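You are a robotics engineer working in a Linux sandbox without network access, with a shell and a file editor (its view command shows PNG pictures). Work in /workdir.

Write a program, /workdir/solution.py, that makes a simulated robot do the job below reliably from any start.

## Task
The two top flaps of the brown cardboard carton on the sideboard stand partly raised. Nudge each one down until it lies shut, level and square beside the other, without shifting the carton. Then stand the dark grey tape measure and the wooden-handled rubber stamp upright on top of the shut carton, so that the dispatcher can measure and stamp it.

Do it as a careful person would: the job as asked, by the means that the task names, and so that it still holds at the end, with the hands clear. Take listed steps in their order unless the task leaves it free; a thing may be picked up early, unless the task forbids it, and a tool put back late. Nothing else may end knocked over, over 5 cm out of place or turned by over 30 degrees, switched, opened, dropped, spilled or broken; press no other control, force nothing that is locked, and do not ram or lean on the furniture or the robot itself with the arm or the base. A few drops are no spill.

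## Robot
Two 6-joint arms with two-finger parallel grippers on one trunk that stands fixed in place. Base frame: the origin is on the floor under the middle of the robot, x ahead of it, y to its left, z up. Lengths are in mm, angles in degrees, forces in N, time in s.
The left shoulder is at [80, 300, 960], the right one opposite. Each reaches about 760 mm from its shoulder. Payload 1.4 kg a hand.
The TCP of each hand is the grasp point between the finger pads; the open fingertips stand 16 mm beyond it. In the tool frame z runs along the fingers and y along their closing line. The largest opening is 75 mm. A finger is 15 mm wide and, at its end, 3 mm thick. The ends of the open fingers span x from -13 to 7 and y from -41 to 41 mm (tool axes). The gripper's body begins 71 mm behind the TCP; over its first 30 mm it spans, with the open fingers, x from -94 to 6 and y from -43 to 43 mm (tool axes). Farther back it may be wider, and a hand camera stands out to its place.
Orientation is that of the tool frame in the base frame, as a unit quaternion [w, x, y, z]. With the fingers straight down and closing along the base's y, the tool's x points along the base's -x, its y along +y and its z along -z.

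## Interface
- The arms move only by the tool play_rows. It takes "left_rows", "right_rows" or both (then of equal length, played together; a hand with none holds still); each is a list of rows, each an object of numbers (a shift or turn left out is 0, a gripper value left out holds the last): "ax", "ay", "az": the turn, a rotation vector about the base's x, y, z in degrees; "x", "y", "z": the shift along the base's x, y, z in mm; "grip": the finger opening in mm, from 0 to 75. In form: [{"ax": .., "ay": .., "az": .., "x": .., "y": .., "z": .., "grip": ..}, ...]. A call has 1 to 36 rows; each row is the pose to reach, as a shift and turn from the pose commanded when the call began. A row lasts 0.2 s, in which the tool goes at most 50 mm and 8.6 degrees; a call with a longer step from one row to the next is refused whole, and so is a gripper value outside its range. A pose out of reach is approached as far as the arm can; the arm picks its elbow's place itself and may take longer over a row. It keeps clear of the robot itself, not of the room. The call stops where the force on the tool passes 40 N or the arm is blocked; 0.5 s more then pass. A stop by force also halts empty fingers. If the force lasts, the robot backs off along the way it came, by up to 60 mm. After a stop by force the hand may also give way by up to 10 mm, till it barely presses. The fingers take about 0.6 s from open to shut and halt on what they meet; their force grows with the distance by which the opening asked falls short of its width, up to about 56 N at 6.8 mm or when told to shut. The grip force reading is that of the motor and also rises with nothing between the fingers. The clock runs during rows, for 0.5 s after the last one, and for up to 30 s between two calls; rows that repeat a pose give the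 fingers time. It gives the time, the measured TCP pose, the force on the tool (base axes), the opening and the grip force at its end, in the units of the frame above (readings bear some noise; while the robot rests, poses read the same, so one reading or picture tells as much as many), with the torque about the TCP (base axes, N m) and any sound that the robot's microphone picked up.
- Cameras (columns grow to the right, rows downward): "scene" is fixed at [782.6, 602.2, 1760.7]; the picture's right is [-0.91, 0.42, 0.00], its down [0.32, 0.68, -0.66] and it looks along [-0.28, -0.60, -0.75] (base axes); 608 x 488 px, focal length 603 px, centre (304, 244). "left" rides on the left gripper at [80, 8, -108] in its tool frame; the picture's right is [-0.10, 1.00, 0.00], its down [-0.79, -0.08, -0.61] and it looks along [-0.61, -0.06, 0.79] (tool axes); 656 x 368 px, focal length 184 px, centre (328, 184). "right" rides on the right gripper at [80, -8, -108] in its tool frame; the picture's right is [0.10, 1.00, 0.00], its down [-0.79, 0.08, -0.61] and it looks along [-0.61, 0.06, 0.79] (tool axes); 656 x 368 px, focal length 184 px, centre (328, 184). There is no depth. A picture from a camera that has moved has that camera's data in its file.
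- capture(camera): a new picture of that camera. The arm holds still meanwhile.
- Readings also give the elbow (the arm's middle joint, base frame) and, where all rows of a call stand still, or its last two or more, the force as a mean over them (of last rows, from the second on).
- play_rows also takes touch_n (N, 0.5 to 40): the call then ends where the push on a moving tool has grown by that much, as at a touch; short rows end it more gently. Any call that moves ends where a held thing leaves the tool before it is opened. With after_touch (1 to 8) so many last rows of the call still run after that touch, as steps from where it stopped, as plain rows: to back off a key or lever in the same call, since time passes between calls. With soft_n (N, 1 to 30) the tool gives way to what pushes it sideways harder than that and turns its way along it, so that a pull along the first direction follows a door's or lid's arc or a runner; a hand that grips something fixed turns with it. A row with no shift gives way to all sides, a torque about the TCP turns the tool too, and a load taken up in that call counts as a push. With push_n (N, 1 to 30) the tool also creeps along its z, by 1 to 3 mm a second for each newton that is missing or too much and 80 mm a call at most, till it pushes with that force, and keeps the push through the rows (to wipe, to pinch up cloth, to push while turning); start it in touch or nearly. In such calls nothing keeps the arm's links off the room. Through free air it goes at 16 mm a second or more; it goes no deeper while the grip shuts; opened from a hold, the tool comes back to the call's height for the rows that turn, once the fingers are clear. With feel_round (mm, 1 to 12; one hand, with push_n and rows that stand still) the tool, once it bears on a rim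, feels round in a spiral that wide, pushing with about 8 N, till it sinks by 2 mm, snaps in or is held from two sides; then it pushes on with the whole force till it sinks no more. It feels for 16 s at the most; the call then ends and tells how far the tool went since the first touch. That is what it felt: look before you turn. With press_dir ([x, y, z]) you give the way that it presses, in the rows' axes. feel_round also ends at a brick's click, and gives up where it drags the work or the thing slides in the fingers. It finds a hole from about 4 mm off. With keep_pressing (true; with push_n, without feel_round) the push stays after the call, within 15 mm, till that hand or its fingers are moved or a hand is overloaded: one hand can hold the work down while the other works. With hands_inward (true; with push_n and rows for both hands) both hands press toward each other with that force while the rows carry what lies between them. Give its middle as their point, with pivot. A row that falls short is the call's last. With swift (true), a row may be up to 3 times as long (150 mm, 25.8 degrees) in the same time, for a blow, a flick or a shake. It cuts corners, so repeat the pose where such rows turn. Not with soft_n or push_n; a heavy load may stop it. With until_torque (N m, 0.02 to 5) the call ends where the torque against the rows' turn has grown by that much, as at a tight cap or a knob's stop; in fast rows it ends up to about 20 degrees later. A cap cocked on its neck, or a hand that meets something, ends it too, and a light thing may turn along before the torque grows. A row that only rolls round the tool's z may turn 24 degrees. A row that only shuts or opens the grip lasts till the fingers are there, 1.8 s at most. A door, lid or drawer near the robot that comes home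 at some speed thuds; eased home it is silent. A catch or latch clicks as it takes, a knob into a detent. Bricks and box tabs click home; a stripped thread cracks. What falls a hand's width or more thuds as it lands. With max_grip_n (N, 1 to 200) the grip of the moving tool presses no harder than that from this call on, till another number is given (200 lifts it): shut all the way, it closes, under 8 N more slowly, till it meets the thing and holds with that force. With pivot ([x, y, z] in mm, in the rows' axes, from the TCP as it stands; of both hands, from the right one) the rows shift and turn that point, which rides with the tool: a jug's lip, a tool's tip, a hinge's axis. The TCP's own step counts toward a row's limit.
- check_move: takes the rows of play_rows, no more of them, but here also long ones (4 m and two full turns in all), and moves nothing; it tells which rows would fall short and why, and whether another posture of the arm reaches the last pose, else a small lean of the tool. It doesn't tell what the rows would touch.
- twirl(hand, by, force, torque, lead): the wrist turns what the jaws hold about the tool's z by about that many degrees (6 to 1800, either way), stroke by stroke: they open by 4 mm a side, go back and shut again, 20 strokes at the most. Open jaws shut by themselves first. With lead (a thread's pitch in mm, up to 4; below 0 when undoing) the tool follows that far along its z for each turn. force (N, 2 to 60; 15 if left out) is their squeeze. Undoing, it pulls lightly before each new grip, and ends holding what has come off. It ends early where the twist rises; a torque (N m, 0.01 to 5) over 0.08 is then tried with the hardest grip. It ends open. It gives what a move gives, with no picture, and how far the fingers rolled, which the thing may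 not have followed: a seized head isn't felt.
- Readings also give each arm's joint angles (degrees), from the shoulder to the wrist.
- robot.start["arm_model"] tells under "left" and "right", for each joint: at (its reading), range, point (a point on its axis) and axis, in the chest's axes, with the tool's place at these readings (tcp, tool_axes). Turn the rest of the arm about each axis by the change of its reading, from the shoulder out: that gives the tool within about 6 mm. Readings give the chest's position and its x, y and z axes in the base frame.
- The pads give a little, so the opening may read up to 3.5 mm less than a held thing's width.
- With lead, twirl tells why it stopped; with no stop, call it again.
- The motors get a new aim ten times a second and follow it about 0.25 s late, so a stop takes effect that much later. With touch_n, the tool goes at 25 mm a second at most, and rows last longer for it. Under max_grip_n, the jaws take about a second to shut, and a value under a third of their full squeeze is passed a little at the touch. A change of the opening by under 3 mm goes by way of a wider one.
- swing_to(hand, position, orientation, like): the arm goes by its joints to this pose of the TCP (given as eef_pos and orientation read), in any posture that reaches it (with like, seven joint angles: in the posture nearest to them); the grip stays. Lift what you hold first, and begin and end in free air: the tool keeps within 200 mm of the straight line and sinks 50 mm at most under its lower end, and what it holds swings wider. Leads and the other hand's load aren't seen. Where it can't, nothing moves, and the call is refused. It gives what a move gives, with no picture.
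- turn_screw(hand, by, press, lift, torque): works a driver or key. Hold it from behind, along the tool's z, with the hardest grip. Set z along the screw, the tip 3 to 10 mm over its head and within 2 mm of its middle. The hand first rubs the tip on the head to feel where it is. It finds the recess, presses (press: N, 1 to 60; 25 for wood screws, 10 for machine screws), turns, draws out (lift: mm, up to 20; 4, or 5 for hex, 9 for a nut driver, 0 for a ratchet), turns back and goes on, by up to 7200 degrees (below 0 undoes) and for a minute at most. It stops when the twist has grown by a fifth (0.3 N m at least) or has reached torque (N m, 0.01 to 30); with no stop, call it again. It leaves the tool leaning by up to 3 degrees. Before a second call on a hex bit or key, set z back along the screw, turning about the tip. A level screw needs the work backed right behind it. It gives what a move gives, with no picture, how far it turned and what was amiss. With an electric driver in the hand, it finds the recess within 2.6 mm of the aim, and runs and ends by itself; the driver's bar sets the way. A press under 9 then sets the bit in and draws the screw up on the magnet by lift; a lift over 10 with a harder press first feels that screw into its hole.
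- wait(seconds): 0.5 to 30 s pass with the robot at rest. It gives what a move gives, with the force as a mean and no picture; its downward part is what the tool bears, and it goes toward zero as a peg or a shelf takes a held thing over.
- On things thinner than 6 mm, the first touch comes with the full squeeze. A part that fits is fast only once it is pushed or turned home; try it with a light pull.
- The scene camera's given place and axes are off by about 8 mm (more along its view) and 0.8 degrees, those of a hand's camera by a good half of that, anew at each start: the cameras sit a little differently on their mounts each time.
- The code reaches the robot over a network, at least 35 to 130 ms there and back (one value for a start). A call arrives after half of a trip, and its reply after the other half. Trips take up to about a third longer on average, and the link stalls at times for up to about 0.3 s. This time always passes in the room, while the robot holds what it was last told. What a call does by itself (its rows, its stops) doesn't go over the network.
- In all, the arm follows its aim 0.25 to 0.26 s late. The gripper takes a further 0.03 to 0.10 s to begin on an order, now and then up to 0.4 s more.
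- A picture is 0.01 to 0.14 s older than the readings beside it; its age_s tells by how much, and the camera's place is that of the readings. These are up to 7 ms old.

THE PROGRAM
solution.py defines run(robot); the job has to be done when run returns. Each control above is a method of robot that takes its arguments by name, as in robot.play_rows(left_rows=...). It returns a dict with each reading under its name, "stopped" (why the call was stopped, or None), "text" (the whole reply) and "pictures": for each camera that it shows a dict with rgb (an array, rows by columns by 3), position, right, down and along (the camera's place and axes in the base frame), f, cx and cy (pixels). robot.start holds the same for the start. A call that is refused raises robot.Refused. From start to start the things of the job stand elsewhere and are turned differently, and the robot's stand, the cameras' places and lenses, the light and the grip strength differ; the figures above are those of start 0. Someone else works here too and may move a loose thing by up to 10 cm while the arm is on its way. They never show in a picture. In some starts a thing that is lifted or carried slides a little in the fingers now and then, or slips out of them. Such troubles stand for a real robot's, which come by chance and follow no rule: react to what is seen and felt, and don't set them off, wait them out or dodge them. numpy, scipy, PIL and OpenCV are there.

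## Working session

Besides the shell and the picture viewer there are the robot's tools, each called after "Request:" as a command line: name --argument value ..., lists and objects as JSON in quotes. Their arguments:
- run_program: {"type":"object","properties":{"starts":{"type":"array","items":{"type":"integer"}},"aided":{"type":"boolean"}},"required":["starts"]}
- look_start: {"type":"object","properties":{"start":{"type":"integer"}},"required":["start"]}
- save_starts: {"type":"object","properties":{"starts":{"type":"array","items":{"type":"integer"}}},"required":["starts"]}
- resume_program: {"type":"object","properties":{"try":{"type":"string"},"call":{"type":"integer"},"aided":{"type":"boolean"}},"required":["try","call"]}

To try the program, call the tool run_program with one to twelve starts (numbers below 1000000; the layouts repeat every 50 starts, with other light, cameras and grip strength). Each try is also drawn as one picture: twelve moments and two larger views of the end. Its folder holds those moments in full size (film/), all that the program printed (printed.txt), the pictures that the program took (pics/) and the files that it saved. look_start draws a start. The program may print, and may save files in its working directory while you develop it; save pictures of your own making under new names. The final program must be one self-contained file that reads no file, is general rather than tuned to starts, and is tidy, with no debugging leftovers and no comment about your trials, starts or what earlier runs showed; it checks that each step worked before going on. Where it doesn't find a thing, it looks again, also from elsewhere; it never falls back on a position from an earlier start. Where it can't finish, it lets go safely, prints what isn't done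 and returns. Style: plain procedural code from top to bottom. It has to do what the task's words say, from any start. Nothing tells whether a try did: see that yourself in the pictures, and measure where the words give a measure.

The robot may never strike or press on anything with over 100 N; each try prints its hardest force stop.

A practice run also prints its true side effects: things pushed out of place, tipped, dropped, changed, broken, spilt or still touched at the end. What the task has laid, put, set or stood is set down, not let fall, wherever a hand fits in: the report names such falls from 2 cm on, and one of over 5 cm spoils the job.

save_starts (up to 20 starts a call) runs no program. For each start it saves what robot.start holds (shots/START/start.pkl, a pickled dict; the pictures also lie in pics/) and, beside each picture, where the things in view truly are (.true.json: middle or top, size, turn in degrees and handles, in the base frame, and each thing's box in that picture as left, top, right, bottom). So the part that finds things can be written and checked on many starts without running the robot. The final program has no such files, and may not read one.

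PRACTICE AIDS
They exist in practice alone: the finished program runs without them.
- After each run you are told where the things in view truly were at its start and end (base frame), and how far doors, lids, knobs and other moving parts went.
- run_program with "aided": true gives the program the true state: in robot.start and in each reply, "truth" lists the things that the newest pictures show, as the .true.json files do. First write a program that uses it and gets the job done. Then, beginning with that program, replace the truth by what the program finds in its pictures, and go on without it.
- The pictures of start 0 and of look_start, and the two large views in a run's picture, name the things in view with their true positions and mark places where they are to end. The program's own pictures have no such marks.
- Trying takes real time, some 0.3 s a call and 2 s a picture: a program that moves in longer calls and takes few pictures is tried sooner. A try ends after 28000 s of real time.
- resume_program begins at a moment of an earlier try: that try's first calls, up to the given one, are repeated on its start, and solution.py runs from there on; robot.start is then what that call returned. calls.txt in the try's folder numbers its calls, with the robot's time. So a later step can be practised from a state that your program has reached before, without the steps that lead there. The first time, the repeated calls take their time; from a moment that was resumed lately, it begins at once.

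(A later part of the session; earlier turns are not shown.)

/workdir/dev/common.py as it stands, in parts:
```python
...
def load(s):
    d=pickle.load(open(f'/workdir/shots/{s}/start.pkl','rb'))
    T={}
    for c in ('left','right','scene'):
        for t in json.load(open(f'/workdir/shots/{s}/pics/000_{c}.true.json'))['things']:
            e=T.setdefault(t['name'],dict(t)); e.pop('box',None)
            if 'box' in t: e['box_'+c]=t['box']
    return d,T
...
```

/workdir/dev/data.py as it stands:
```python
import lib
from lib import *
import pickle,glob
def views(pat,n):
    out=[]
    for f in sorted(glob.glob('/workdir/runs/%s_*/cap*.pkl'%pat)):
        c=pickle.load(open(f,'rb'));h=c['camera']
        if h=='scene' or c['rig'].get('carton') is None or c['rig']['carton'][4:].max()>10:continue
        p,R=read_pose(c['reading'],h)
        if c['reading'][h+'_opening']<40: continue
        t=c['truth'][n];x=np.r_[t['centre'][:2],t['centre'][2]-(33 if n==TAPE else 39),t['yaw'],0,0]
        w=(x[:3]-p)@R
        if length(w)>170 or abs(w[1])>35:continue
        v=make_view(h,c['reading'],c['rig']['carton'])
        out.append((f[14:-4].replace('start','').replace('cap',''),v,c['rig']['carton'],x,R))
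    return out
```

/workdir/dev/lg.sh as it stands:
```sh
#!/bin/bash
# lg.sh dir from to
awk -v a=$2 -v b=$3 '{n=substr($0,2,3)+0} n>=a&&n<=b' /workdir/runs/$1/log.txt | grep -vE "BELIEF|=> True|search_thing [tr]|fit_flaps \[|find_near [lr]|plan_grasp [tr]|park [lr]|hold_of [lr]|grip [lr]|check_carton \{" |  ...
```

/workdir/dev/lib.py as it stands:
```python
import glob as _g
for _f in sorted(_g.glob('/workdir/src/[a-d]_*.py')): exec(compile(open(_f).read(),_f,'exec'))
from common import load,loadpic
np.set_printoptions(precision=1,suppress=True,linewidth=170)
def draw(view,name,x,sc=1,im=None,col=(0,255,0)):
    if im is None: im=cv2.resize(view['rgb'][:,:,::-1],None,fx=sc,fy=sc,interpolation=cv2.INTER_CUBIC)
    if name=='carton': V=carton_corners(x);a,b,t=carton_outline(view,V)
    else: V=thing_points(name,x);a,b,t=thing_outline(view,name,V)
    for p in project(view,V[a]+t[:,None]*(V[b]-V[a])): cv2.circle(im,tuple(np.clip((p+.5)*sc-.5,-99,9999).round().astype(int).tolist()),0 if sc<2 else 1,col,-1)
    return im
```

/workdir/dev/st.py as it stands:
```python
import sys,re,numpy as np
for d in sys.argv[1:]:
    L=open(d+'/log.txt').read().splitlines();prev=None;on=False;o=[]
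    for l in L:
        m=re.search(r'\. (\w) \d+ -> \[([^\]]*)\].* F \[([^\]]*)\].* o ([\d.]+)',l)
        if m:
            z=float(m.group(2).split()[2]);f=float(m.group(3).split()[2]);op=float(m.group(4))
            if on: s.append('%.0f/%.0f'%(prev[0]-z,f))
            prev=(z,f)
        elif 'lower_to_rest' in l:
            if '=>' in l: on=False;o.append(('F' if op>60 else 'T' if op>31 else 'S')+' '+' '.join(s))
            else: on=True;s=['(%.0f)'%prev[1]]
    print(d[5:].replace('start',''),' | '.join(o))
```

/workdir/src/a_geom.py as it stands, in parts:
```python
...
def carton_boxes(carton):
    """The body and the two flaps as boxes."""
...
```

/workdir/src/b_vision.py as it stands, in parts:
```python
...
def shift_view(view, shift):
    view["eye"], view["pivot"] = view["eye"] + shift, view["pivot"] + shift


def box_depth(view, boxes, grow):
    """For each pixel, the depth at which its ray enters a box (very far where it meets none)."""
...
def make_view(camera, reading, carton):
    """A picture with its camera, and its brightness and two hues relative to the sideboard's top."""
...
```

Request:
run_program --starts '[31,32,33,34,35,36,37,38,39,50,51,52]'

```text
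start 31: the program ran to its end; ended at 141 s after 88 calls; force stops 0; side effects: none; picture: runs/010_start31/film.png
truly, at the start (base frame, mm): untaped carton front flap middle [516.0, 83.0, 1076.0], turned to 34.8 degrees (shut 0.0, open 170.0); untaped carton back flap middle [400.0, 107.0, 1076.0], turned to 34.9 degrees (shut 0.0, open 170.0); tape measure middle [567.0, -143.0, 953.0], turned 35.0 degrees; untaped carton middle [458.0, 95.0, 983.0], turned 78.0 degrees; rubber stamp middle [472.0, 340.0, 959.0], turned -156.0 degrees; bolt box middle [419.0, 154.0, 954.0], turned 78.0 degrees; pin box middle [395.0, 37.0, 954.0], turned 78.0 degrees; right case latch middle [487.0, 627.0, 934.0], turned to 100.0 degrees (shut 0.0, open 100.0)
truly, at the end (base frame, mm): untaped carton front flap middle [507.0, 85.0, 1048.0], turned to -0.0 degrees (shut 0.0, open 170.0); untaped carton back flap middle [409.0, 105.0, 1048.0], turned to -0.0 degrees (shut 0.0, open 170.0); tape measure middle [485.0, 21.0, 1083.0], turned 37.0 degrees; untaped carton middle [458.0, 95.0, 983.0], turned 78.0 degrees; rubber stamp middle [446.0, 119.0, 1089.0], turned 173.0 degrees
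truly, parts that move: untaped carton front flap turns from 0 (shut) to 170 (open) degrees: 34.8 at the start, -0 to 34.8 on the way, -0 at the end; untaped carton back flap turns from 0 (shut) to 170 (open) degrees: 34.9 at the start, -0 to 34.9 on the way, -0 at the end; right case latch turns from 0 (shut) to 100 (open) degrees: 100 at the start, 100 to 100 on the way, 100 at the end
[(np.True_, np.True_), (np.False_, np.True_)] []
clock 140 calls 88

start 32: the program ran to its end; ended at 128 s after 81 calls; force stops 0; side effects: none; picture: runs/010_start32/film.png
truly, at the start (base frame, mm): untaped carton front flap middle [457.0, -107.0, 1076.0], turned to 34.8 degrees (shut 0.0, open 170.0); untaped carton back flap middle [573.0, -83.0, 1076.0], turned to 34.9 degrees (shut 0.0, open 170.0); tape measure middle [543.0, -415.0, 953.0], turned -43.0 degrees; untaped carton middle [515.0, -95.0, 983.0], turned -78.0 degrees; rubber stamp middle [624.0, 273.0, 959.0], turned -3.0 degrees; right case latch middle [487.0, 527.0, 934.0], turned to 100.0 degrees (shut 0.0, open 100.0); pin box middle [549.0, -16.0, 954.0], turned -78.0 degrees
truly, at the end (base frame, mm): untaped carton front flap middle [466.0, -106.0, 1048.0], turned to -0.0 degrees (shut 0.0, open 170.0); untaped carton back flap middle [564.0, -84.0, 1048.0], turned to -0.0 degrees (shut 0.0, open 170.0); tape measure middle [560.0, -163.0, 1083.0], turned 17.0 degrees; untaped carton middle [515.0, -95.0, 983.0], turned -78.0 degrees; rubber stamp middle [470.0, -48.0, 1089.0], turned -39.0 degrees; right case latch middle [487.0, 527.0, 934.0], turned to 100.0 degrees (shut 0.0, open 100.0)
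truly, parts that move: untaped carton front flap turns from 0 (shut) to 170 (open) degrees: 34.8 at the start, -0 to 34.8 on the way, -0 at the end; untaped carton back flap turns from 0 (shut) to 170 (open) degrees: 34.9 at the start, -0 to 34.9 on the way, -0 at the end; right case latch turns from 0 (shut) to 100 (open) degrees: 100 at the start, 100 to 100 on the way, 100 at the end; left case latch turns from 0 (shut) to 100 (open) degrees: 100 at the start, 100 to 100 on the way, 100 at the end; tool case lid turns from 180 (shut) to 0 (open) degrees: -0 at the start, -0 to -0 on the way, -0 at the end
[(np.True_, np.True_), (np.True_, np.True_)] []
clock 127 calls 81

start 33: the program ran to its end; ended at 164 s after 104 calls; force stops 0; side effects: none; picture: runs/010_start33/film.png
truly, at the start (base frame, mm): untaped carton front flap middle [750.0, -69.0, 1076.0], turned to 34.8 degrees (shut 0.0, open 170.0); untaped carton back flap middle [632.0, -63.0, 1076.0], turned to 34.9 degrees (shut 0.0, open 170.0); tape measure middle [464.0, -210.0, 953.0], turned -39.0 degrees; untaped carton middle [691.0, -66.0, 983.0], turned 87.0 degrees; rubber stamp middle [510.0, 302.0, 959.0], turned -63.0 degrees; right case latch middle [487.0, 527.0, 934.0], turned to 100.0 degrees (shut 0.0, open 100.0)
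truly, at the end (base frame, mm): untaped carton front flap middle [742.0, -68.0, 1048.0], turned to -0.0 degrees (shut 0.0, open 170.0); untaped carton back flap middle [641.0, -64.0, 1048.0], turned to -0.0 degrees (shut 0.0, open 170.0); tape measure middle [643.0, -139.0, 1083.0], turned 17.0 degrees; untaped carton middle [691.0, -66.0, 983.0], turned 87.0 degrees; rubber stamp middle [668.0, 0.0, 1089.0], turned -91.0 degrees; pin box middle [638.0, -133.0, 954.0], turned 87.0 degrees
truly, parts that move: untaped carton front flap turns from 0 (shut) to 170 (open) degrees: 34.8 at the start, -0 to 34.8 on the way, -0 at the end; untaped carton back flap turns from 0 (shut) to 170 (open) degrees: 34.9 at the start, -0 to 34.9 on the way, -0 at the end; right case latch turns from 0 (shut) to 100 (open) degrees: 100 at the start, 100 to 100 on the way, 100 at the end; left case latch turns from 0 (shut) to 100 (open) degrees: 100 at the start, 100 to 100 on the way, 100 at the end
[(np.True_, np.True_), (np.False_, np.True_)] []
clock 163 calls 104

start 34: the program ran to its end; ended at 140 s after 89 calls; force stops 0; side effects: none; picture: runs/010_start34/film.png
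truly, at the start (base frame, mm): untaped carton front flap middle [548.0, 166.0, 1076.0], turned to 34.8 degrees (shut 0.0, open 170.0); untaped carton back flap middle [492.0, 62.0, 1076.0], turned to 34.8 degrees (shut 0.0, open 170.0); tape measure middle [544.0, -309.0, 953.0], turned 146.0 degrees; untaped carton middle [520.0, 114.0, 983.0], turned 152.0 degrees; rubber stamp middle [493.0, 327.0, 959.0], turned -166.0 degrees; bolt box middle [452.0, 93.0, 954.0], turned 152.0 degrees; pin box middle [558.0, 37.0, 954.0], turned 152.0 degrees; right case latch middle [487.0, 627.0, 934.0], turned to 100.0 degrees (shut 0.0, open 100.0)
truly, at the end (base frame, mm): untaped carton front flap middle [544.0, 159.0, 1048.0], turned to -0.0 degrees (shut 0.0, open 170.0); untaped carton back flap middle [496.0, 69.0, 1048.0], turned to -0.0 degrees (shut 0.0, open 170.0); tape measure middle [540.0, 67.0, 1083.0], turned -141.0 degrees; untaped carton middle [520.0, 114.0, 983.0], turned 152.0 degrees; rubber stamp middle [490.0, 165.0, 1089.0], turned -167.0 degrees
truly, parts that move: untaped carton front flap turns from 0 (shut) to 170 (open) degrees: 34.8 at the start, -0 to 34.8 on the way, -0 at the end; untaped carton back flap turns from 0 (shut) to 170 (open) degrees: 34.8 at the start, -0 to 34.8 on the way, -0 at the end; right case latch turns from 0 (shut) to 100 (open) degrees: 100 at the start, 100 to 100 on the way, 100 at the end
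[(np.True_, np.True_), (np.True_, np.True_)] []
clock 140 calls 89

start 35: the program ran to its end; ended at 129 s after 84 calls; force stops 0; side effects: none; picture: runs/010_start35/film.png
truly, at the start (base frame, mm): untaped carton front flap middle [543.0, 36.0, 1076.0], turned to 34.8 degrees (shut 0.0, open 170.0); untaped carton back flap middle [503.0, -76.0, 1076.0], turned to 34.8 degrees (shut 0.0, open 170.0); tape measure middle [662.0, -264.0, 953.0], turned 155.0 degrees; untaped carton middle [523.0, -20.0, 983.0], turned 161.0 degrees; rubber stamp middle [540.0, 263.0, 959.0], turned 91.0 degrees; bolt box middle [459.0, -51.0, 954.0], turned 161.0 degrees; pin box middle [573.0, -90.0, 954.0], turned 161.0 degrees; right case latch middle [537.0, 577.0, 934.0], turned to 100.0 degrees (shut 0.0, open 100.0); fourth sideboard door middle [421.0, 280.0, 477.0], turned to 0.0 degrees (shut 0.0, open 100.0)
truly, at the end (base frame, mm): untaped carton front flap middle [540.0, 28.0, 1048.0], turned to -0.0 degrees (shut 0.0, open 170.0); untaped carton back flap middle [506.0, -68.0, 1048.0], turned to -0.0 degrees (shut 0.0, open 170.0); tape measure middle [571.0, -73.0, 1083.0], turned -155.0 degrees; untaped carton middle [523.0, -20.0, 983.0], turned 161.0 degrees; rubber stamp middle [493.0, 26.0, 1089.0], turned 64.0 degrees
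truly, parts that move: untaped carton front flap turns from 0 (shut) to 170 (open) degrees: 34.8 at the start, -0 to 34.8 on the way, -0 at the end; untaped carton back flap turns from 0 (shut) to 170 (open) degrees: 34.8 at the start, -0 to 34.8 on the way, -0 at the end; right case latch turns from 0 (shut) to 100 (open) degrees: 100 at the start, 100 to 100 on the way, 100 at the end; fourth sideboard door turns from 0 (shut) to 100 (open) degrees: 0 at the start, 0 to 0 on the way, 0 at the end
[(np.True_, np.True_), (np.True_, np.True_)] []
clock 128 calls 84

start 36: the program ran to its end; ended at 131 s after 83 calls; force stops 0; side effects: none; picture: runs/010_start36/film.png
truly, at the start (base frame, mm): untaped carton front flap middle [566.0, 38.0, 1076.0], turned to 34.8 degrees (shut 0.0, open 170.0); untaped carton back flap middle [556.0, -80.0, 1076.0], turned to 34.9 degrees (shut 0.0, open 170.0); tape measure middle [513.0, -303.0, 953.0], turned 121.0 degrees; untaped carton middle [561.0, -21.0, 983.0], turned 176.0 degrees; rubber stamp middle [581.0, 310.0, 959.0], turned 120.0 degrees; right case latch middle [537.0, 577.0, 934.0], turned to 100.0 degrees (shut 0.0, open 100.0); pin box middle [627.0, -76.0, 954.0], turned 176.0 degrees; fourth sideboard door middle [421.0, 280.0, 477.0], turned to 0.0 degrees (shut 0.0, open 100.0)
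truly, at the end (base frame, mm): untaped carton front flap middle [565.0, 29.0, 1048.0], turned to -0.0 degrees (shut 0.0, open 170.0); untaped carton back flap middle [557.0, -71.0, 1048.0], turned to -0.0 degrees (shut 0.0, open 170.0); tape measure middle [621.0, -55.0, 1083.0], turned -158.0 degrees; untaped carton middle [561.0, -21.0, 983.0], turned 176.0 degrees; rubber stamp middle [490.0, 9.0, 1089.0], turned 85.0 degrees; right case latch middle [537.0, 577.0, 934.0], turned to 100.0 degrees (shut 0.0, open 100.0)
truly, parts that move: untaped carton front flap turns from 0 (shut) to 170 (open) degrees: 34.8 at the start, -0 to 34.8 on the way, -0 at the end; untaped carton back flap turns from 0 (shut) to 170 (open) degrees: 34.9 at the start, -0 to 34.9 on the way, -0 at the end; right case latch turns from 0 (shut) to 100 (open) degrees: 100 at the start, 100 to 100 on the way, 100 at the end; fourth sideboard door turns from 0 (shut) to 100 (open) degrees: 0 at the start, 0 to 0 on the way, 0 at the end
[(np.True_, np.True_), (np.False_, np.True_)] []
clock 130 calls 83

start 37: the program ran to its end; ended at 133 s after 83 calls; force stops 0; side effects: none; picture: runs/010_start37/film.png
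truly, at the start (base frame, mm): untaped carton front flap middle [499.0, -33.0, 1076.0], turned to 34.8 degrees (shut 0.0, open 170.0); untaped carton back flap middle [609.0, 11.0, 1076.0], turned to 34.9 degrees (shut 0.0, open 170.0); tape measure middle [582.0, -311.0, 953.0], turned 51.0 degrees; untaped carton middle [554.0, -11.0, 983.0], turned -68.0 degrees; rubber stamp middle [384.0, 292.0, 959.0], turned -159.0 degrees; right case latch middle [437.0, 577.0, 934.0], turned to 100.0 degrees (shut 0.0, open 100.0)
truly, at the end (base frame, mm): untaped carton front flap middle [507.0, -30.0, 1048.0], turned to -0.0 degrees (shut 0.0, open 170.0); untaped carton back flap middle [601.0, 8.0, 1048.0], turned to -0.0 degrees (shut 0.0, open 170.0); tape measure middle [581.0, -75.0, 1083.0], turned 22.0 degrees; untaped carton middle [554.0, -11.0, 983.0], turned -68.0 degrees; rubber stamp middle [513.0, 29.0, 1089.0], turned 174.0 degrees; right case latch middle [437.0, 577.0, 934.0], turned to 100.0 degrees (shut 0.0, open 100.0)
truly, parts that move: untaped carton front flap turns from 0 (shut) to 170 (open) degrees: 34.8 at the start, -0 to 34.8 on the way, -0 at the end; untaped carton back flap turns from 0 (shut) to 170 (open) degrees: 34.9 at the start, -0 to 34.9 on the way, -0 at the end; right case latch turns from 0 (shut) to 100 (open) degrees: 100 at the start, 100 to 100 on the way, 100 at the end
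[(np.True_, np.True_), (np.True_, np.True_)] []
clock 132 calls 83

start 38: the program ran to its end; ended at 200 s after 124 calls; force stops 0; side effects: none; picture: runs/010_start38/film.png
truly, at the start (base frame, mm): untaped carton front flap middle [500.0, -120.0, 1076.0], turned to 34.8 degrees (shut 0.0, open 170.0); untaped carton back flap middle [482.0, -2.0, 1076.0], turned to 34.9 degrees (shut 0.0, open 170.0); tape measure middle [412.0, -240.0, 953.0], turned -145.0 degrees; untaped carton middle [491.0, -61.0, 983.0], turned 9.0 degrees; rubber stamp middle [647.0, 247.0, 959.0], turned -3.0 degrees; bolt box middle [532.0, -4.0, 954.0], turned 9.0 degrees; right case latch middle [487.0, 627.0, 934.0], turned to 100.0 degrees (shut 0.0, open 100.0)
truly, at the end (base frame, mm): untaped carton front flap middle [499.0, -111.0, 1048.0], turned to -0.0 degrees (shut 0.0, open 170.0); untaped carton back flap middle [483.0, -11.0, 1048.0], turned to -0.0 degrees (shut 0.0, open 170.0); tape measure middle [558.0, -85.0, 1083.0], turned -157.0 degrees; untaped carton middle [491.0, -61.0, 983.0], turned 9.0 degrees; rubber stamp middle [433.0, -81.0, 1089.0], turned -45.0 degrees
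truly, parts that move: untaped carton front flap turns from 0 (shut) to 170 (open) degrees: 34.8 at the start, -0 to 34.8 on the way, -0 at the end; untaped carton back flap turns from 0 (shut) to 170 (open) degrees: 34.9 at the start, -0 to 34.9 on the way, -0 at the end; right case latch turns from 0 (shut) to 100 (open) degrees: 100 at the start, 100 to 100 on the way, 100 at the end
[(np.True_, np.True_), (np.True_, np.True_)] []
clock 200 calls 124

start 39: the program ran to its end; ended at 134 s after 83 calls; force stops 0; side effects: none; picture: runs/010_start39/film.png
truly, at the start (base frame, mm): untaped carton front flap middle [588.0, -72.0, 1076.0], turned to 34.8 degrees (shut 0.0, open 170.0); untaped carton back flap middle [540.0, 36.0, 1076.0], turned to 34.9 degrees (shut 0.0, open 170.0); tape measure middle [481.0, -328.0, 953.0], turned 123.0 degrees; untaped carton middle [564.0, -18.0, 983.0], turned 24.0 degrees; rubber stamp middle [551.0, 184.0, 959.0], turned -166.0 degrees; right case latch middle [487.0, 577.0, 934.0], turned to 100.0 degrees (shut 0.0, open 100.0); bolt box middle [590.0, 48.0, 954.0], turned 24.0 degrees
truly, at the end (base frame, mm): untaped carton front flap middle [584.0, -64.0, 1048.0], turned to -0.0 degrees (shut 0.0, open 170.0); untaped carton back flap middle [544.0, 28.0, 1048.0], turned to -0.0 degrees (shut 0.0, open 170.0); tape measure middle [564.0, -55.0, 1083.0], turned -154.0 degrees; untaped carton middle [564.0, -18.0, 983.0], turned 24.0 degrees; rubber stamp middle [591.0, 45.0, 1089.0], turned -176.0 degrees; right case latch middle [487.0, 577.0, 934.0], turned to 100.0 degrees (shut 0.0, open 100.0)
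truly, parts that move: untaped carton front flap turns from 0 (shut) to 170 (open) degrees: 34.8 at the start, -0 to 34.8 on the way, -0 at the end; untaped carton back flap turns from 0 (shut) to 170 (open) degrees: 34.9 at the start, -0 to 34.9 on the way, -0 at the end; right case latch turns from 0 (shut) to 100 (open) degrees: 100 at the start, 100 to 100 on the way, 100 at the end
[(np.True_, np.True_), (np.True_, np.True_)] []
clock 133 calls 83

start 50: the program ran to its end; ended at 146 s after 91 calls; force stops 0; side effects: none; picture: runs/010_start50/film.png
truly, at the start (base frame, mm): untaped carton front flap middle [537.0, 101.0, 1076.0], turned to 34.8 degrees (shut 0.0, open 170.0); untaped carton back flap middle [653.0, 77.0, 1076.0], turned to 34.9 degrees (shut 0.0, open 170.0); tape measure middle [502.0, -208.0, 953.0], turned 104.0 degrees; untaped carton middle [595.0, 89.0, 983.0], turned -101.0 degrees; rubber stamp middle [528.0, 357.0, 959.0], turned 177.0 degrees; right case latch middle [437.0, 577.0, 934.0], turned to 100.0 degrees (shut 0.0, open 100.0); pin box middle [658.0, 148.0, 954.0], turned -101.0 degrees
truly, at the end (base frame, mm): untaped carton front flap middle [546.0, 99.0, 1048.0], turned to -0.0 degrees (shut 0.0, open 170.0); untaped carton back flap middle [645.0, 79.0, 1048.0], turned to -0.0 degrees (shut 0.0, open 170.0); tape measure middle [641.0, 153.0, 1083.0], turned 165.0 degrees; untaped carton middle [595.0, 89.0, 983.0], turned -101.0 degrees; rubber stamp middle [557.0, 51.0, 1089.0], turned 143.0 degrees
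truly, parts that move: untaped carton front flap turns from 0 (shut) to 170 (open) degrees: 34.8 at the start, -0 to 34.8 on the way, -0 at the end; untaped carton back flap turns from 0 (shut) to 170 (open) degrees: 34.9 at the start, -0 to 34.9 on the way, -0 at the end; right case latch turns from 0 (shut) to 100 (open) degrees: 100 at the start, 100 to 100 on the way, 100 at the end; tool case lid turns from 180 (shut) to 0 (open) degrees: -0 at the start, -0 to -0 on the way, -0 at the end
[(np.True_, np.True_), (np.True_, np.True_)] []
clock 145 calls 91

start 51: the program ran to its end; ended at 175 s after 110 calls; force stops 0; side effects: none; picture: runs/010_start51/film.png
truly, at the start (base frame, mm): untaped carton front flap middle [566.0, -67.0, 1076.0], turned to 34.8 degrees (shut 0.0, open 170.0); untaped carton back flap middle [484.0, 19.0, 1076.0], turned to 34.9 degrees (shut 0.0, open 170.0); tape measure middle [510.0, -281.0, 953.0], turned -73.0 degrees; untaped carton middle [525.0, -24.0, 983.0], turned 43.0 degrees; rubber stamp middle [694.0, 261.0, 959.0], turned 100.0 degrees; bolt box middle [527.0, 47.0, 954.0], turned 43.0 degrees; right case latch middle [537.0, 577.0, 934.0], turned to 100.0 degrees (shut 0.0, open 100.0); fourth sideboard door middle [421.0, 280.0, 477.0], turned to 0.0 degrees (shut 0.0, open 100.0)
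truly, at the end (base frame, mm): untaped carton front flap middle [560.0, -61.0, 1048.0], turned to -0.0 degrees (shut 0.0, open 170.0); untaped carton back flap middle [490.0, 13.0, 1048.0], turned to -0.0 degrees (shut 0.0, open 170.0); tape measure middle [533.0, -64.0, 1083.0], turned 27.0 degrees; untaped carton middle [525.0, -24.0, 983.0], turned 43.0 degrees; rubber stamp middle [555.0, 47.0, 1089.0], turned 77.0 degrees
truly, parts that move: untaped carton front flap turns from 0 (shut) to 170 (open) degrees: 34.8 at the start, -0 to 34.8 on the way, -0 at the end; untaped carton back flap turns from 0 (shut) to 170 (open) degrees: 34.9 at the start, -0 to 34.9 on the way, -0 at the end; right case latch turns from 0 (shut) to 100 (open) degrees: 100 at the start, 100 to 100 on the way, 100 at the end; fourth sideboard door turns from 0 (shut) to 100 (open) degrees: 0 at the start, 0 to 0 on the way, 0 at the end
[(np.True_, np.True_), (np.False_, np.True_)] []
clock 174 calls 110

start 52: the program ran to its end; ended at 158 s after 103 calls; force stops 0; side effects: none; picture: runs/010_start52/film.png
truly, at the start (base frame, mm): untaped carton front flap middle [586.0, 36.0, 1076.0], turned to 34.8 degrees (shut 0.0, open 170.0); untaped carton back flap middle [468.0, 22.0, 1076.0], turned to 34.9 degrees (shut 0.0, open 170.0); tape measure middle [681.0, -323.0, 953.0], turned 91.0 degrees; untaped carton middle [527.0, 29.0, 983.0], turned 96.0 degrees; rubber stamp middle [497.0, 333.0, 959.0], turned 84.0 degrees; bolt box middle [472.0, 73.0, 954.0], turned 96.0 degrees; pin box middle [485.0, -46.0, 954.0], turned 96.0 degrees; right case latch middle [537.0, 577.0, 934.0], turned to 100.0 degrees (shut 0.0, open 100.0);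 fourth sideboard door middle [421.0, 280.0, 477.0], turned to 0.0 degrees (shut 0.0, open 100.0)
truly, at the end (base frame, mm): untaped carton front flap middle [577.0, 35.0, 1048.0], turned to -0.0 degrees (shut 0.0, open 170.0); untaped carton back flap middle [477.0, 23.0, 1048.0], turned to -0.0 degrees (shut 0.0, open 170.0); tape measure middle [560.0, -41.0, 1083.0], turned -154.0 degrees; untaped carton middle [527.0, 29.0, 983.0], turned 96.0 degrees; rubber stamp middle [511.0, 62.0, 1089.0], turned 53.0 degrees
truly, parts that move: untaped carton front flap turns from 0 (shut) to 170 (open) degrees: 34.8 at the start, -0 to 34.8 on the way, -0 at the end; untaped carton back flap turns from 0 (shut) to 170 (open) degrees: 34.9 at the start, -0 to 34.9 on the way, -0 at the end; right case latch turns from 0 (shut) to 100 (open) degrees: 100 at the start, 100 to 100 on the way, 100 at the end; fourth sideboard door turns from 0 (shut) to 100 (open) degrees: 0 at the start, 0 to 0 on the way, 0 at the end; left case latch turns from 0 (shut) to 100 (open) degrees: 100 at the start, 100 to 100 on the way, 100 at the end
[(np.True_, np.True_), (np.False_, np.True_)] []
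clock 157 calls 103
```

```bash
cd /workdir && python3 dev/sum.py $(ls -dv runs/010*); python3 dev/st.py $(ls -dv runs/010*) | cut -c1-250 | head -5
```

```text
010_start31 .80 .79 F *11 F *25 .86 .78 .77 A:r/75/T g32 g54 .74 .72 .71 .69 A:l/75/T g29 g52 .61 .80 .36 !find_near@88
010_start32 .83 .73 F *10 F *25 .89 nc36 .76 nc39 .80 A:r/75/T g32 g54 .79 .80 .79 .78 A:l/75/T g29 g52 .64 .88 .59
010_start33 .82 .84 F *11 F *24 .90 .67 .71 A:r/75/T g32 g54 .79 .72 .71 .63 A:l/75/T g30 g52 .50 .59 g75 .67 .78 A:l/75/T g30 g52 .69 .83 .29 !find_near@104
010_start34 .77 .92 F nc7 *14 F nc36 .84 nc39 .86 nc42 .72 A:r/75/T g32 g54 .59 .80 g60 .75 .63 A:l/60/T g30 g52 .62 .79 .48
010_start35 .77 .62 F nc9 *10 F .82 .82 nc37 .77 A:r/75/T g32 g54 .75 .90 .81 .74 A:l/75/T g29 g52 .67 .88 .53
010_start36 .77 .89 F nc9 *10 F nc33 .84 nc35 .86 nc37 .80 nc40 .75 A:r/75/T g32 g54 .80 .90 .85 .74 A:l/75/T g29 g52 .67 .66 .38 !find_near@83
010_start37 .80 .92 F *10 F *24 .83 .85 .80 A:r/75/T g32 g54 .86 .77 .72 .72 A:l/75/T g29 g52 .61 .85 .41
010_start38 .89 .88 F *10 F *25 .88 .83 .77 A:r/75/T g32 g54 .74 .83 .85 .79 A:l/75/T g30 g52 .28 !find_near@81 ANEW@83 .41 .65 .64 g75 .26 !find_near@91 A:None ANEW@95 .41 .64 .66 .36 !find_near@102 A:None ANEW@106 .41 .54 .64 .16 !find_near@113 A:None ANEW@117 .39 .46 .85 .47
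010_start39 .90 .91 F *11 F *24 nc33 .89 nc36 .85 nc39 .78 A:r/75/T g32 g54 .80 .77 .69 .68 A:l/75/T g30 g52 .66 .86 .45
010_start50 .47 .73 F *11 F *25 ANEW@33 .84 nc36 .85 nc39 .81 nc43 .73 A:l/75/T g32 g54 .79 .86 g75 .75 .68 A:l/75/T g29 g52 .57 .83 .42
010_start51 .81 .85 F F *27 .71 .64 .64 A:r/75/F g32 g54 .85 .88 g75 .85 .86 A:r/75/T g32 g54 .85 .83 .76 .71 A:l/75/T g30 g52 .64 .67 .36 !find_near@110
010_start52 .91 .90 F *12 F nc34 .83 nc37 .76 nc40 .72 A:r/75/F g32 g54 .85 .87 g75 nc57 .88 nc60 .79 A:r/75/T g32 g54 .83 .90 .83 .76 A:l/75/T g28 g52 .58 .87 .37 !find_near@103
010_31 F (4) 6/4 6/3 4/4 -0/6 0/6 0/8 -0/-0 | F (4) 5/2 4/3 5/4 0/6 -0/6 0/6 -0/-2 | T (-9) 4/0 6/1 6/2 1/2 1/1 1/5 -1/-6 | S (3) 5/5 5/2 2/4 0/4 -0/5 0/-5
010_32 F (3) 5/2 5/4 0/4 0/7 -1/5 0/-2 | F (5) 6/3 5/2 4/3 1/4 0/4 0/5 -0/-2 | T (1) 7/2 0/3 1/4 1/4 -2/-8 | S (-1) 10/3 2/4 1/6 0/6 -4/-4
010_33 F (-5) 11/0 13/4 1/3 0/4 0/6 -2/-6 | F (-3) 5/2 5/-2 16/3 0/4 -1/4 -1/6 3/-3 | T (-4) 8/0 7/-2 0/2 0/4 -0/4 0/-9 | S (5) 0/6 1/3 -0/5 -2/-5 | S (2) 1/0 0/2 1/0 -0/-4
010_34 F (4) 4/3 6/3 6/5 6/3 5/2 2/3 0/3 0/5 -0/-2 | F (3) 5/4 6/2 6/3 1/2 0/4 0/5 -1/3 | T (-10) 7/1 5/4 1/4 1/1 1/4 -0/-8 | S (4) 7/1 7/3 1/3 1/5 -0/4 0/-3
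010_35 F (1) 0/4 -0/5 -1/7 1/-3 | F (5) 6/2 5/2 1/4 0/4 -0/4 -0/-3 | T (3) -4/-5 16/3 2/3 0/3 1/4 -10/-8 | S (1) 8/-3 6/4 6/4 4/3 0/4 0/4 0/6 0/-4
```

```bash
cd /workdir && dev/lg.sh 010_start38 78 92 | grep -E "search_thing|capture|error|let_go rub"; grep -A1 "let_go =>" runs/010_start38/log.txt | grep BELIEF | cut -c1-220; dev/lg.sh 010_start33 70 84 | grep -E "search_thing|capture|error|\. l"; grep -A1 "let_go =>" runs/010_start33/log.txt | grep BELIEF| cut -c1-220
```

```text
81 capture 'left'} pic 18
81 error ([ -6.5 11.5 -21.6], R[1.7 4. 0.7])
81 search_thing => ([ 413.7 -73.4 1050.1 134.1 -0.1 -0. ], [-0. 0. 0.], 0.28, -53.33)
83 capture 'scene'} pic 19
84 capture 'scene'} pic 20
84 search_thing => ([ 395.4 21.2 1064. 14.1 0.4 0.1], [-0. 0. -0.], 0.41, -13.41)
86 capture 'left'} pic 21
86 error ([ -8.1 10.5 -21.2], R[1.3 4.3 0.8])
86 search_thing => ([ 410.3 -69.7 1050.3 129.9 0.4 -0.2], [-0. -0. -0.], 0.65, 28.78)
88 capture 'left'} pic 22
88 error ([ -6. 12.1 -20.7], R[2.1 3.8 0.7])
88 search_thing => ([ 412.6 -73.6 1049.5 134.8 -0.1 -0. ], [-0. 0. 0.], 0.64, 33.61)
91 capture 'left'} pic 23
91 error ([ -6. 11.7 -23.3], R[1.5 3.7 0.4])
91 search_thing => ([ 417.7 -77.5 1046.5 135.7 -0. -0. ], [ 0. -0. -0.], 0.26, -63.78)
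[ 55  97.5]        BELIEF [474.8 -55.7 920.    9.9   0.   -0.1] {tape measure=[ 540.2  -78.7 1047.1   24.5    0.     0. ] rubber stamp=[624.3 253.6 910.7  -3.5   0.4  -0.2]}
[ 80 135.3]        BELIEF [474.8 -55.7 920.    9.9   0.   -0.1] {tape measure=[ 545.9  -80.8 1045.4   22.9    0.1   -0. ] rubber stamp=[ 417.6  -78.5 1050.8  134.2    0.     0. ]}
70 . l 7 -> [ 631.2 15.4 1129. ] A(h-27 t73 r1) F [12.8 -5.6 5. ] o 30.0 
71 . l 4 -> [ 630.4 14.6 1129. ] A(h-27 t74 r1) F [12.3 -5.6 5.6] o 30.0 
72 . l 4 -> [ 630.5 15.9 1128.4] A(h-27 t74 r1) F [ 5.9 -2.4 2.9] o 30.0 
73 . l 4 -> [ 630.3 15.7 1128.5] A(h-27 t75 r1) F [ 8.3 -3.9 5.3] o 30.0 
74 . l 2 -> [ 627.5 17.1 1130.8] A(h-27 t74 r1) F [-7.5 3.8 -4.8] o 30.0 
75 . l 2 -> [ 627.3 16.7 1131.1] A(h-27 t74 r1) F [-3.7 2.2 -1.9] o 51.8 
76 . l 5 -> [ 608. 27.2 1158.1] A(h-27 t74 r1) F [ 0.7 0.1 -3.4] o 51.8 
77 . l 4 -> [ 558.5 50. 1187.5] A(h-27 t74 r1) F [ 8.6 -4.4 6.2] o 51.8 
78 capture 'left'} pic 18
78 error ([ 7.2 -3.9 -14.6], R[0.7 2.9 1.4])
78 search_thing => ([ 616.2 29.9 1057.7 103.4 -0.6 -0.7], [-0. 0. -0.], 0.50, 3.36)
79 . l 3 -> [ 538.9 66.6 1181.1] A(h-27 t80 r1) F [ 6.3 -4. 3.4] o 51.8 
80 capture 'left'} pic 19
80 error ([ 10. -3. -10.6], R[0.5 2.7 0.2])
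80 search_thing => ([ 636.1 23.3 1050.2 118.6 -0.1 -0.5], [-0. -0. 0.], 0.59, 29.23)
81 . l 2 -> [ 538.8 66.8 1180.3] A(h-27 t80 r1) F [ 3.1 -2.2 1.4] o 75.0 
82 . l 7 -> [ 606.5 35.6 1160.4] A(h-26 t81 r1) F [-8. 4.1 -5.2] o 75.0 
83 capture 'left'} pic 20
83 error ([ 6.3 -7.6 -13.3], R[0.5 2.8 1.7])
83 search_thing => ([ 632. 16.2 1045.8 101.5 0.2 0. ], [-0. -0. 0.], 0.67, 51.18)
84 . l 5 -> [ 623.3 25.8 1125.1] A(h-27 t81 r1) F [-1.4 0.2 1. ] o 75.0 
[ 55  95.2]        BELIEF [694.9 -64.6 920.   86.5   0.   -0. ] {tape measure=[ 645.8 -134.5 1046.7   15.5    0.     0. ] rubber stamp=[518.  304.1 920.8 116.4  -0.   -0.2]}
[ 77 129.1]        BELIEF [694.9 -64.6 920.   86.5   0.   -0. ] {tape measure=[ 644.4 -135.2 1048.9   15.     0.3    0. ] rubber stamp=[ 643.    10.8 1054.3   90.9    0.     0. ]}
[ 99 159.5]        BELIEF [694.9 -64.6 920.   86.5   0.   -0. ] {tape measure=[ 644.4 -135.2 1048.9   15.     0.3    0. ] rubber stamp=[ 668.3   -1.8 1047.1   93.7    0.     0. ]}
```

```bash
cd /workdir/dev && cat > t14.py <<'EOF'
from data import *
import sys
ims=[]
for f in sys.argv[1:]:
    c=pickle.load(open('/workdir/runs/'+f.replace('_','_start').replace('/','/cap')+'.pkl','rb'))
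    x=c['rig']['carton'];v=make_view(c['camera'],c['reading'],x)
    if c['camera']=='scene': v.update(c['rig']['scene'])
    else: shift_view(v,c['rig']['error'][c['camera']][0])
    im=draw(v,'carton',x,1)
    for n,t in c['rig']['things'].items(): draw(v,n,t,1,im,(0,0,255))
    ims.append(cv2.resize(im,(656,368)) if c['camera']=='scene' else im[::-1,::-1])
while len(ims)%2: ims.append(0*ims[0])
cv2.imwrite('g.png',np.vstack([np.hstack(ims[i:i+2]) for i in range(0,len(ims),2)]))
EOF
python3 t14.py 010_38/018 010_38/023 010_33/018 010_33/019 010_38/001 010_38/002
```

```text
(no output)
```

View /workdir/dev/g.png

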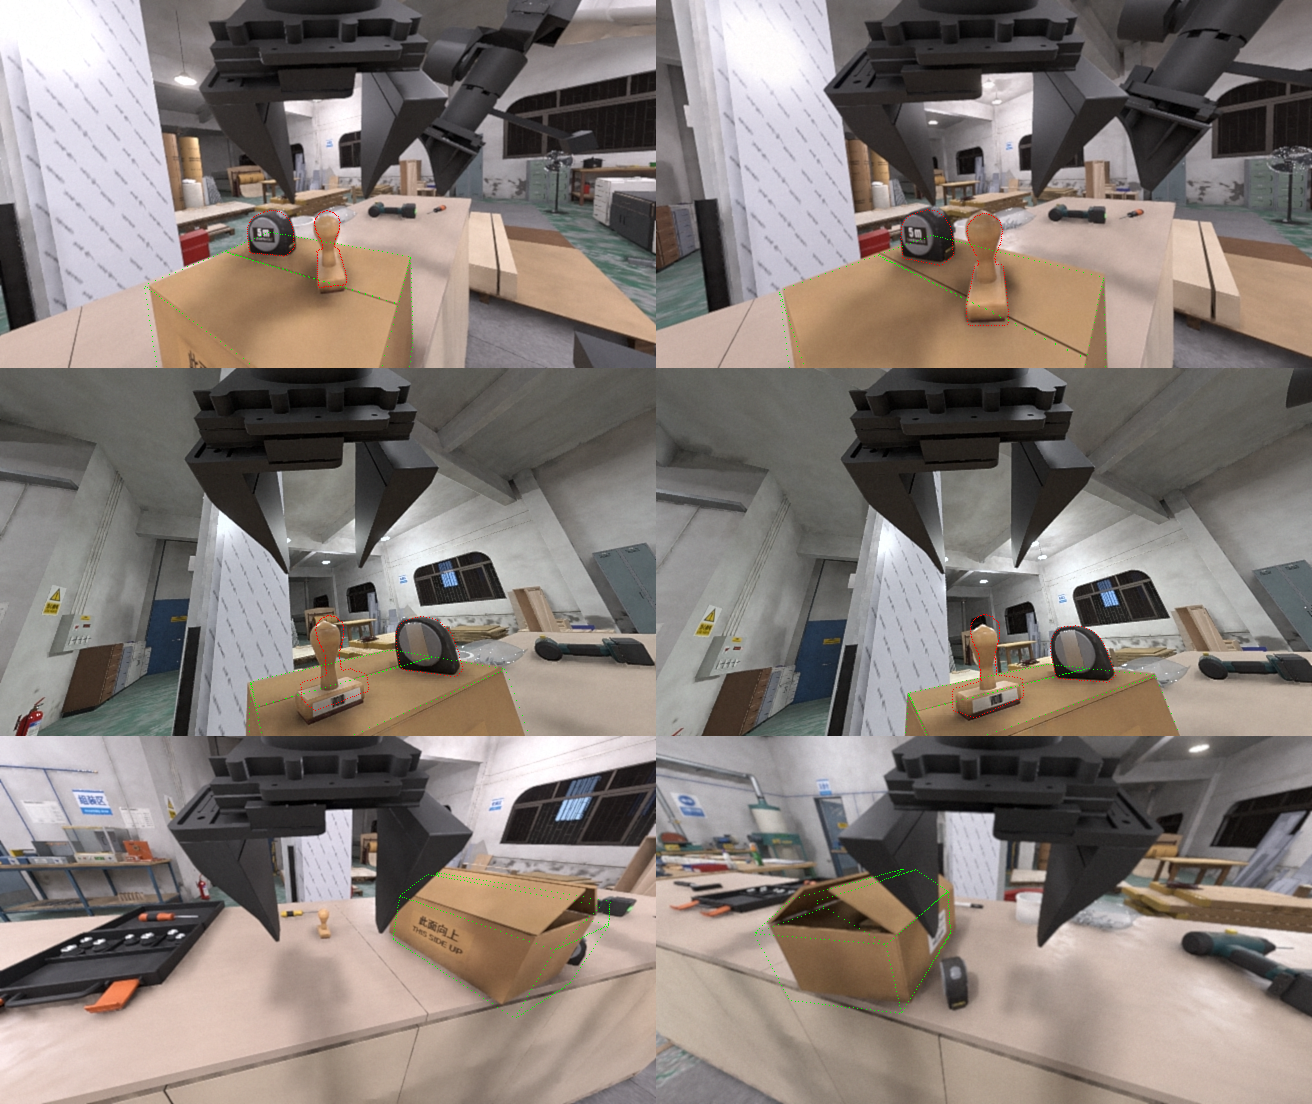

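```bash
cd /workdir/dev && cat > t15.py <<'EOF'
from data import *
import sys
for r in sys.argv[1:]:
  o={}
  for f in sorted(glob.glob('/workdir/runs/%s/cap*.pkl'%r.replace('_','_start'))):
    c=pickle.load(open(f,'rb'))
    x=c['rig']['carton'];v=make_view(c['camera'],c['reading'],x)
    red, green, blue = cv2.split(np.log(cv2.GaussianBlur(v["rgb"].astype(np.float32), (0, 0), 0.7) + 8))
    colour = np.dstack([(red + green + blue) / 3, red - green, green - blue])
    ref=(colour-v['colour'])[0,0]
    m=(box_depth(v,carton_boxes(x)[:1],-15)<9e3)&(v['free']>0)
    card=np.median(colour[m],0) if m.sum()>50 else np.zeros(3)
    g=np.median(colour[v['free']==0],0)
    o.setdefault(c['camera'],[]).append('%s:%.1f %2d %2d/%2d %2d/%d %d'%(f[-6:-4],ref[0],*(ref[1:]*100),*(card[1:]*100),*(g[1:]*100)))
  for k in o: print(r,k,' | '.join(o[k]))
EOF
python3 t15.py 010_38 010_33 010_50
```

```text
010_38 left 01:5.3 12  5/26 30/3 -2 | 14:5.2 12  5/28 32/4 -1 | 15:5.2 11  5/28 32/5 -1 | 16:5.3 11  4/ 0  0/5 0 | 17:5.0 23 27/23 28/5 0 | 18:5.1 20 23/23 27/4 -1 | 21:5.3 11  5/26 29/4 -1 | 22:5.3 12  5/23 27/4 -1 | 23:5.1 21 24/23 28/4 -1 | 26:5.2 11  5/26 30/4 -1 | 27:5.3 11  5/24 27/4 -1 | 28:5.2 18 19/23 27/4 -1 | 31:5.2 12  5/26 30/4 -1 | 32:5.3 12  5/23 27/4 -1 | 33:5.1 22 28/23 27/5 -1
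010_38 right 02:5.2 10  6/25 30/2 -1 | 04:5.2 10  5/23 30/2 -1 | 07:5.2 10  5/22 29/2 -1 | 09:5.2  9  5/25 30/3 -1 | 10:5.2  9  5/25 30/3 -1 | 11:5.1  8  4/25 30/3 -1 | 12:5.1  9  5/20 28/4 0 | 13:5.1  9  5/20 28/3 0 | 36:5.1 10  6/25 30/2 -1
010_38 scene 03:5.2 10  8/23 31/1 0 | 05:5.2 10  8/21 31/1 0 | 06:5.2 10  8/22 31/1 0 | 08:5.2 10  8/21 29/1 0 | 19:5.2 10  8/21 30/1 0 | 20:5.2 10  8/21 30/1 0 | 24:5.2 10  8/21 30/1 0 | 25:5.2 10  8/21 30/1 0 | 29:5.2 10  8/21 30/1 0 | 30:5.2 10  8/21 30/1 0 | 34:5.2 10  8/21 30/1 0 | 35:5.2 10  8/21 30/1 0 | 37:5.2 10  8/21 30/1 0 | 38:5.2 10  8/21 30/1 0 | 39:5.2 10  8/21 30/1 0
010_33 left 01:5.1  9  8/23 33/0 0 | 14:5.1  9  8/23 32/0 2 | 15:5.1  9  8/23 33/0 2 | 16:5.1  9  8/23 32/1 3 | 17:4.8  0  3/20 30/3 4 | 18:4.8  0  3/22 30/2 4 | 19:4.8  0  3/22 30/2 5 | 20:4.8  0  3/22 30/2 4 | 21:4.8  1  4/23 33/2 5 | 22:4.9  0  3/19 30/3 5 | 23:4.8  0  3/22 30/2 5
010_33 right 02:5.1 11  9/27 34/3 2 | 04:5.2 11  8/25 32/5 3 | 07:4.8  6  6/27 35/4 2 | 09:5.3  7  5/27 34/4 3 | 10:5.0  8  5/26 34/5 5 | 11:4.8  9  6/26 33/5 5 | 12:4.8  5  6/23 32/5 6 | 13:5.1 11  7/25 33/4 5
010_33 scene 03:5.2 15 12/27 37/7 4 | 05:5.2 15 12/26 37/6 5 | 06:5.2 15 12/27 36/7 4 | 08:5.2 15 12/25 36/6 5 | 24:5.2 15 12/26 36/6 5 | 25:5.2 15 12/26 36/6 5 | 26:5.2 15 12/26 36/6 5
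010_50 left 01:5.0  4  2/18 26/-4 -6 | 04:5.0  5  2/16 24/-4 -6 | 07:4.8 -2 -2/16 24/-3 -6 | 11:4.9  2  0/22 30/-3 -4 | 12:5.0  1 -1/ 0  0/-3 -4 | 13:5.0  1 -2/ 0  0/-3 -4 | 14:4.8 -3 -4/16 23/-3 -3 | 15:4.8 -3 -4/15 24/-3 -4 | 16:4.9  6  3/19 26/-3 -4 | 17:4.9  6  3/19 28/-3 -4 | 18:4.8  5  2/20 28/-3 -4 | 19:4.9  4  2/16 23/-3 -5 | 20:4.9  4  2/17 24/-3 -5
010_50 right 02:4.9  8  5/23 30/0 -2
010_50 scene 03:4.9  8  3/22 27/0 -5 | 05:4.9  8  3/21 26/-1 -5 | 06:4.9  8  3/21 26/0 -5 | 08:4.9  8  3/20 27/0 -5 | 09:4.9  8  3/20 26/-1 -5 | 10:4.9  8  3/20 26/-1 -5 | 21:4.9  8  3/20 26/-1 -5 | 22:4.9  8  3/20 26/0 -5 | 23:4.9  8  3/20 26/-1 -5
```

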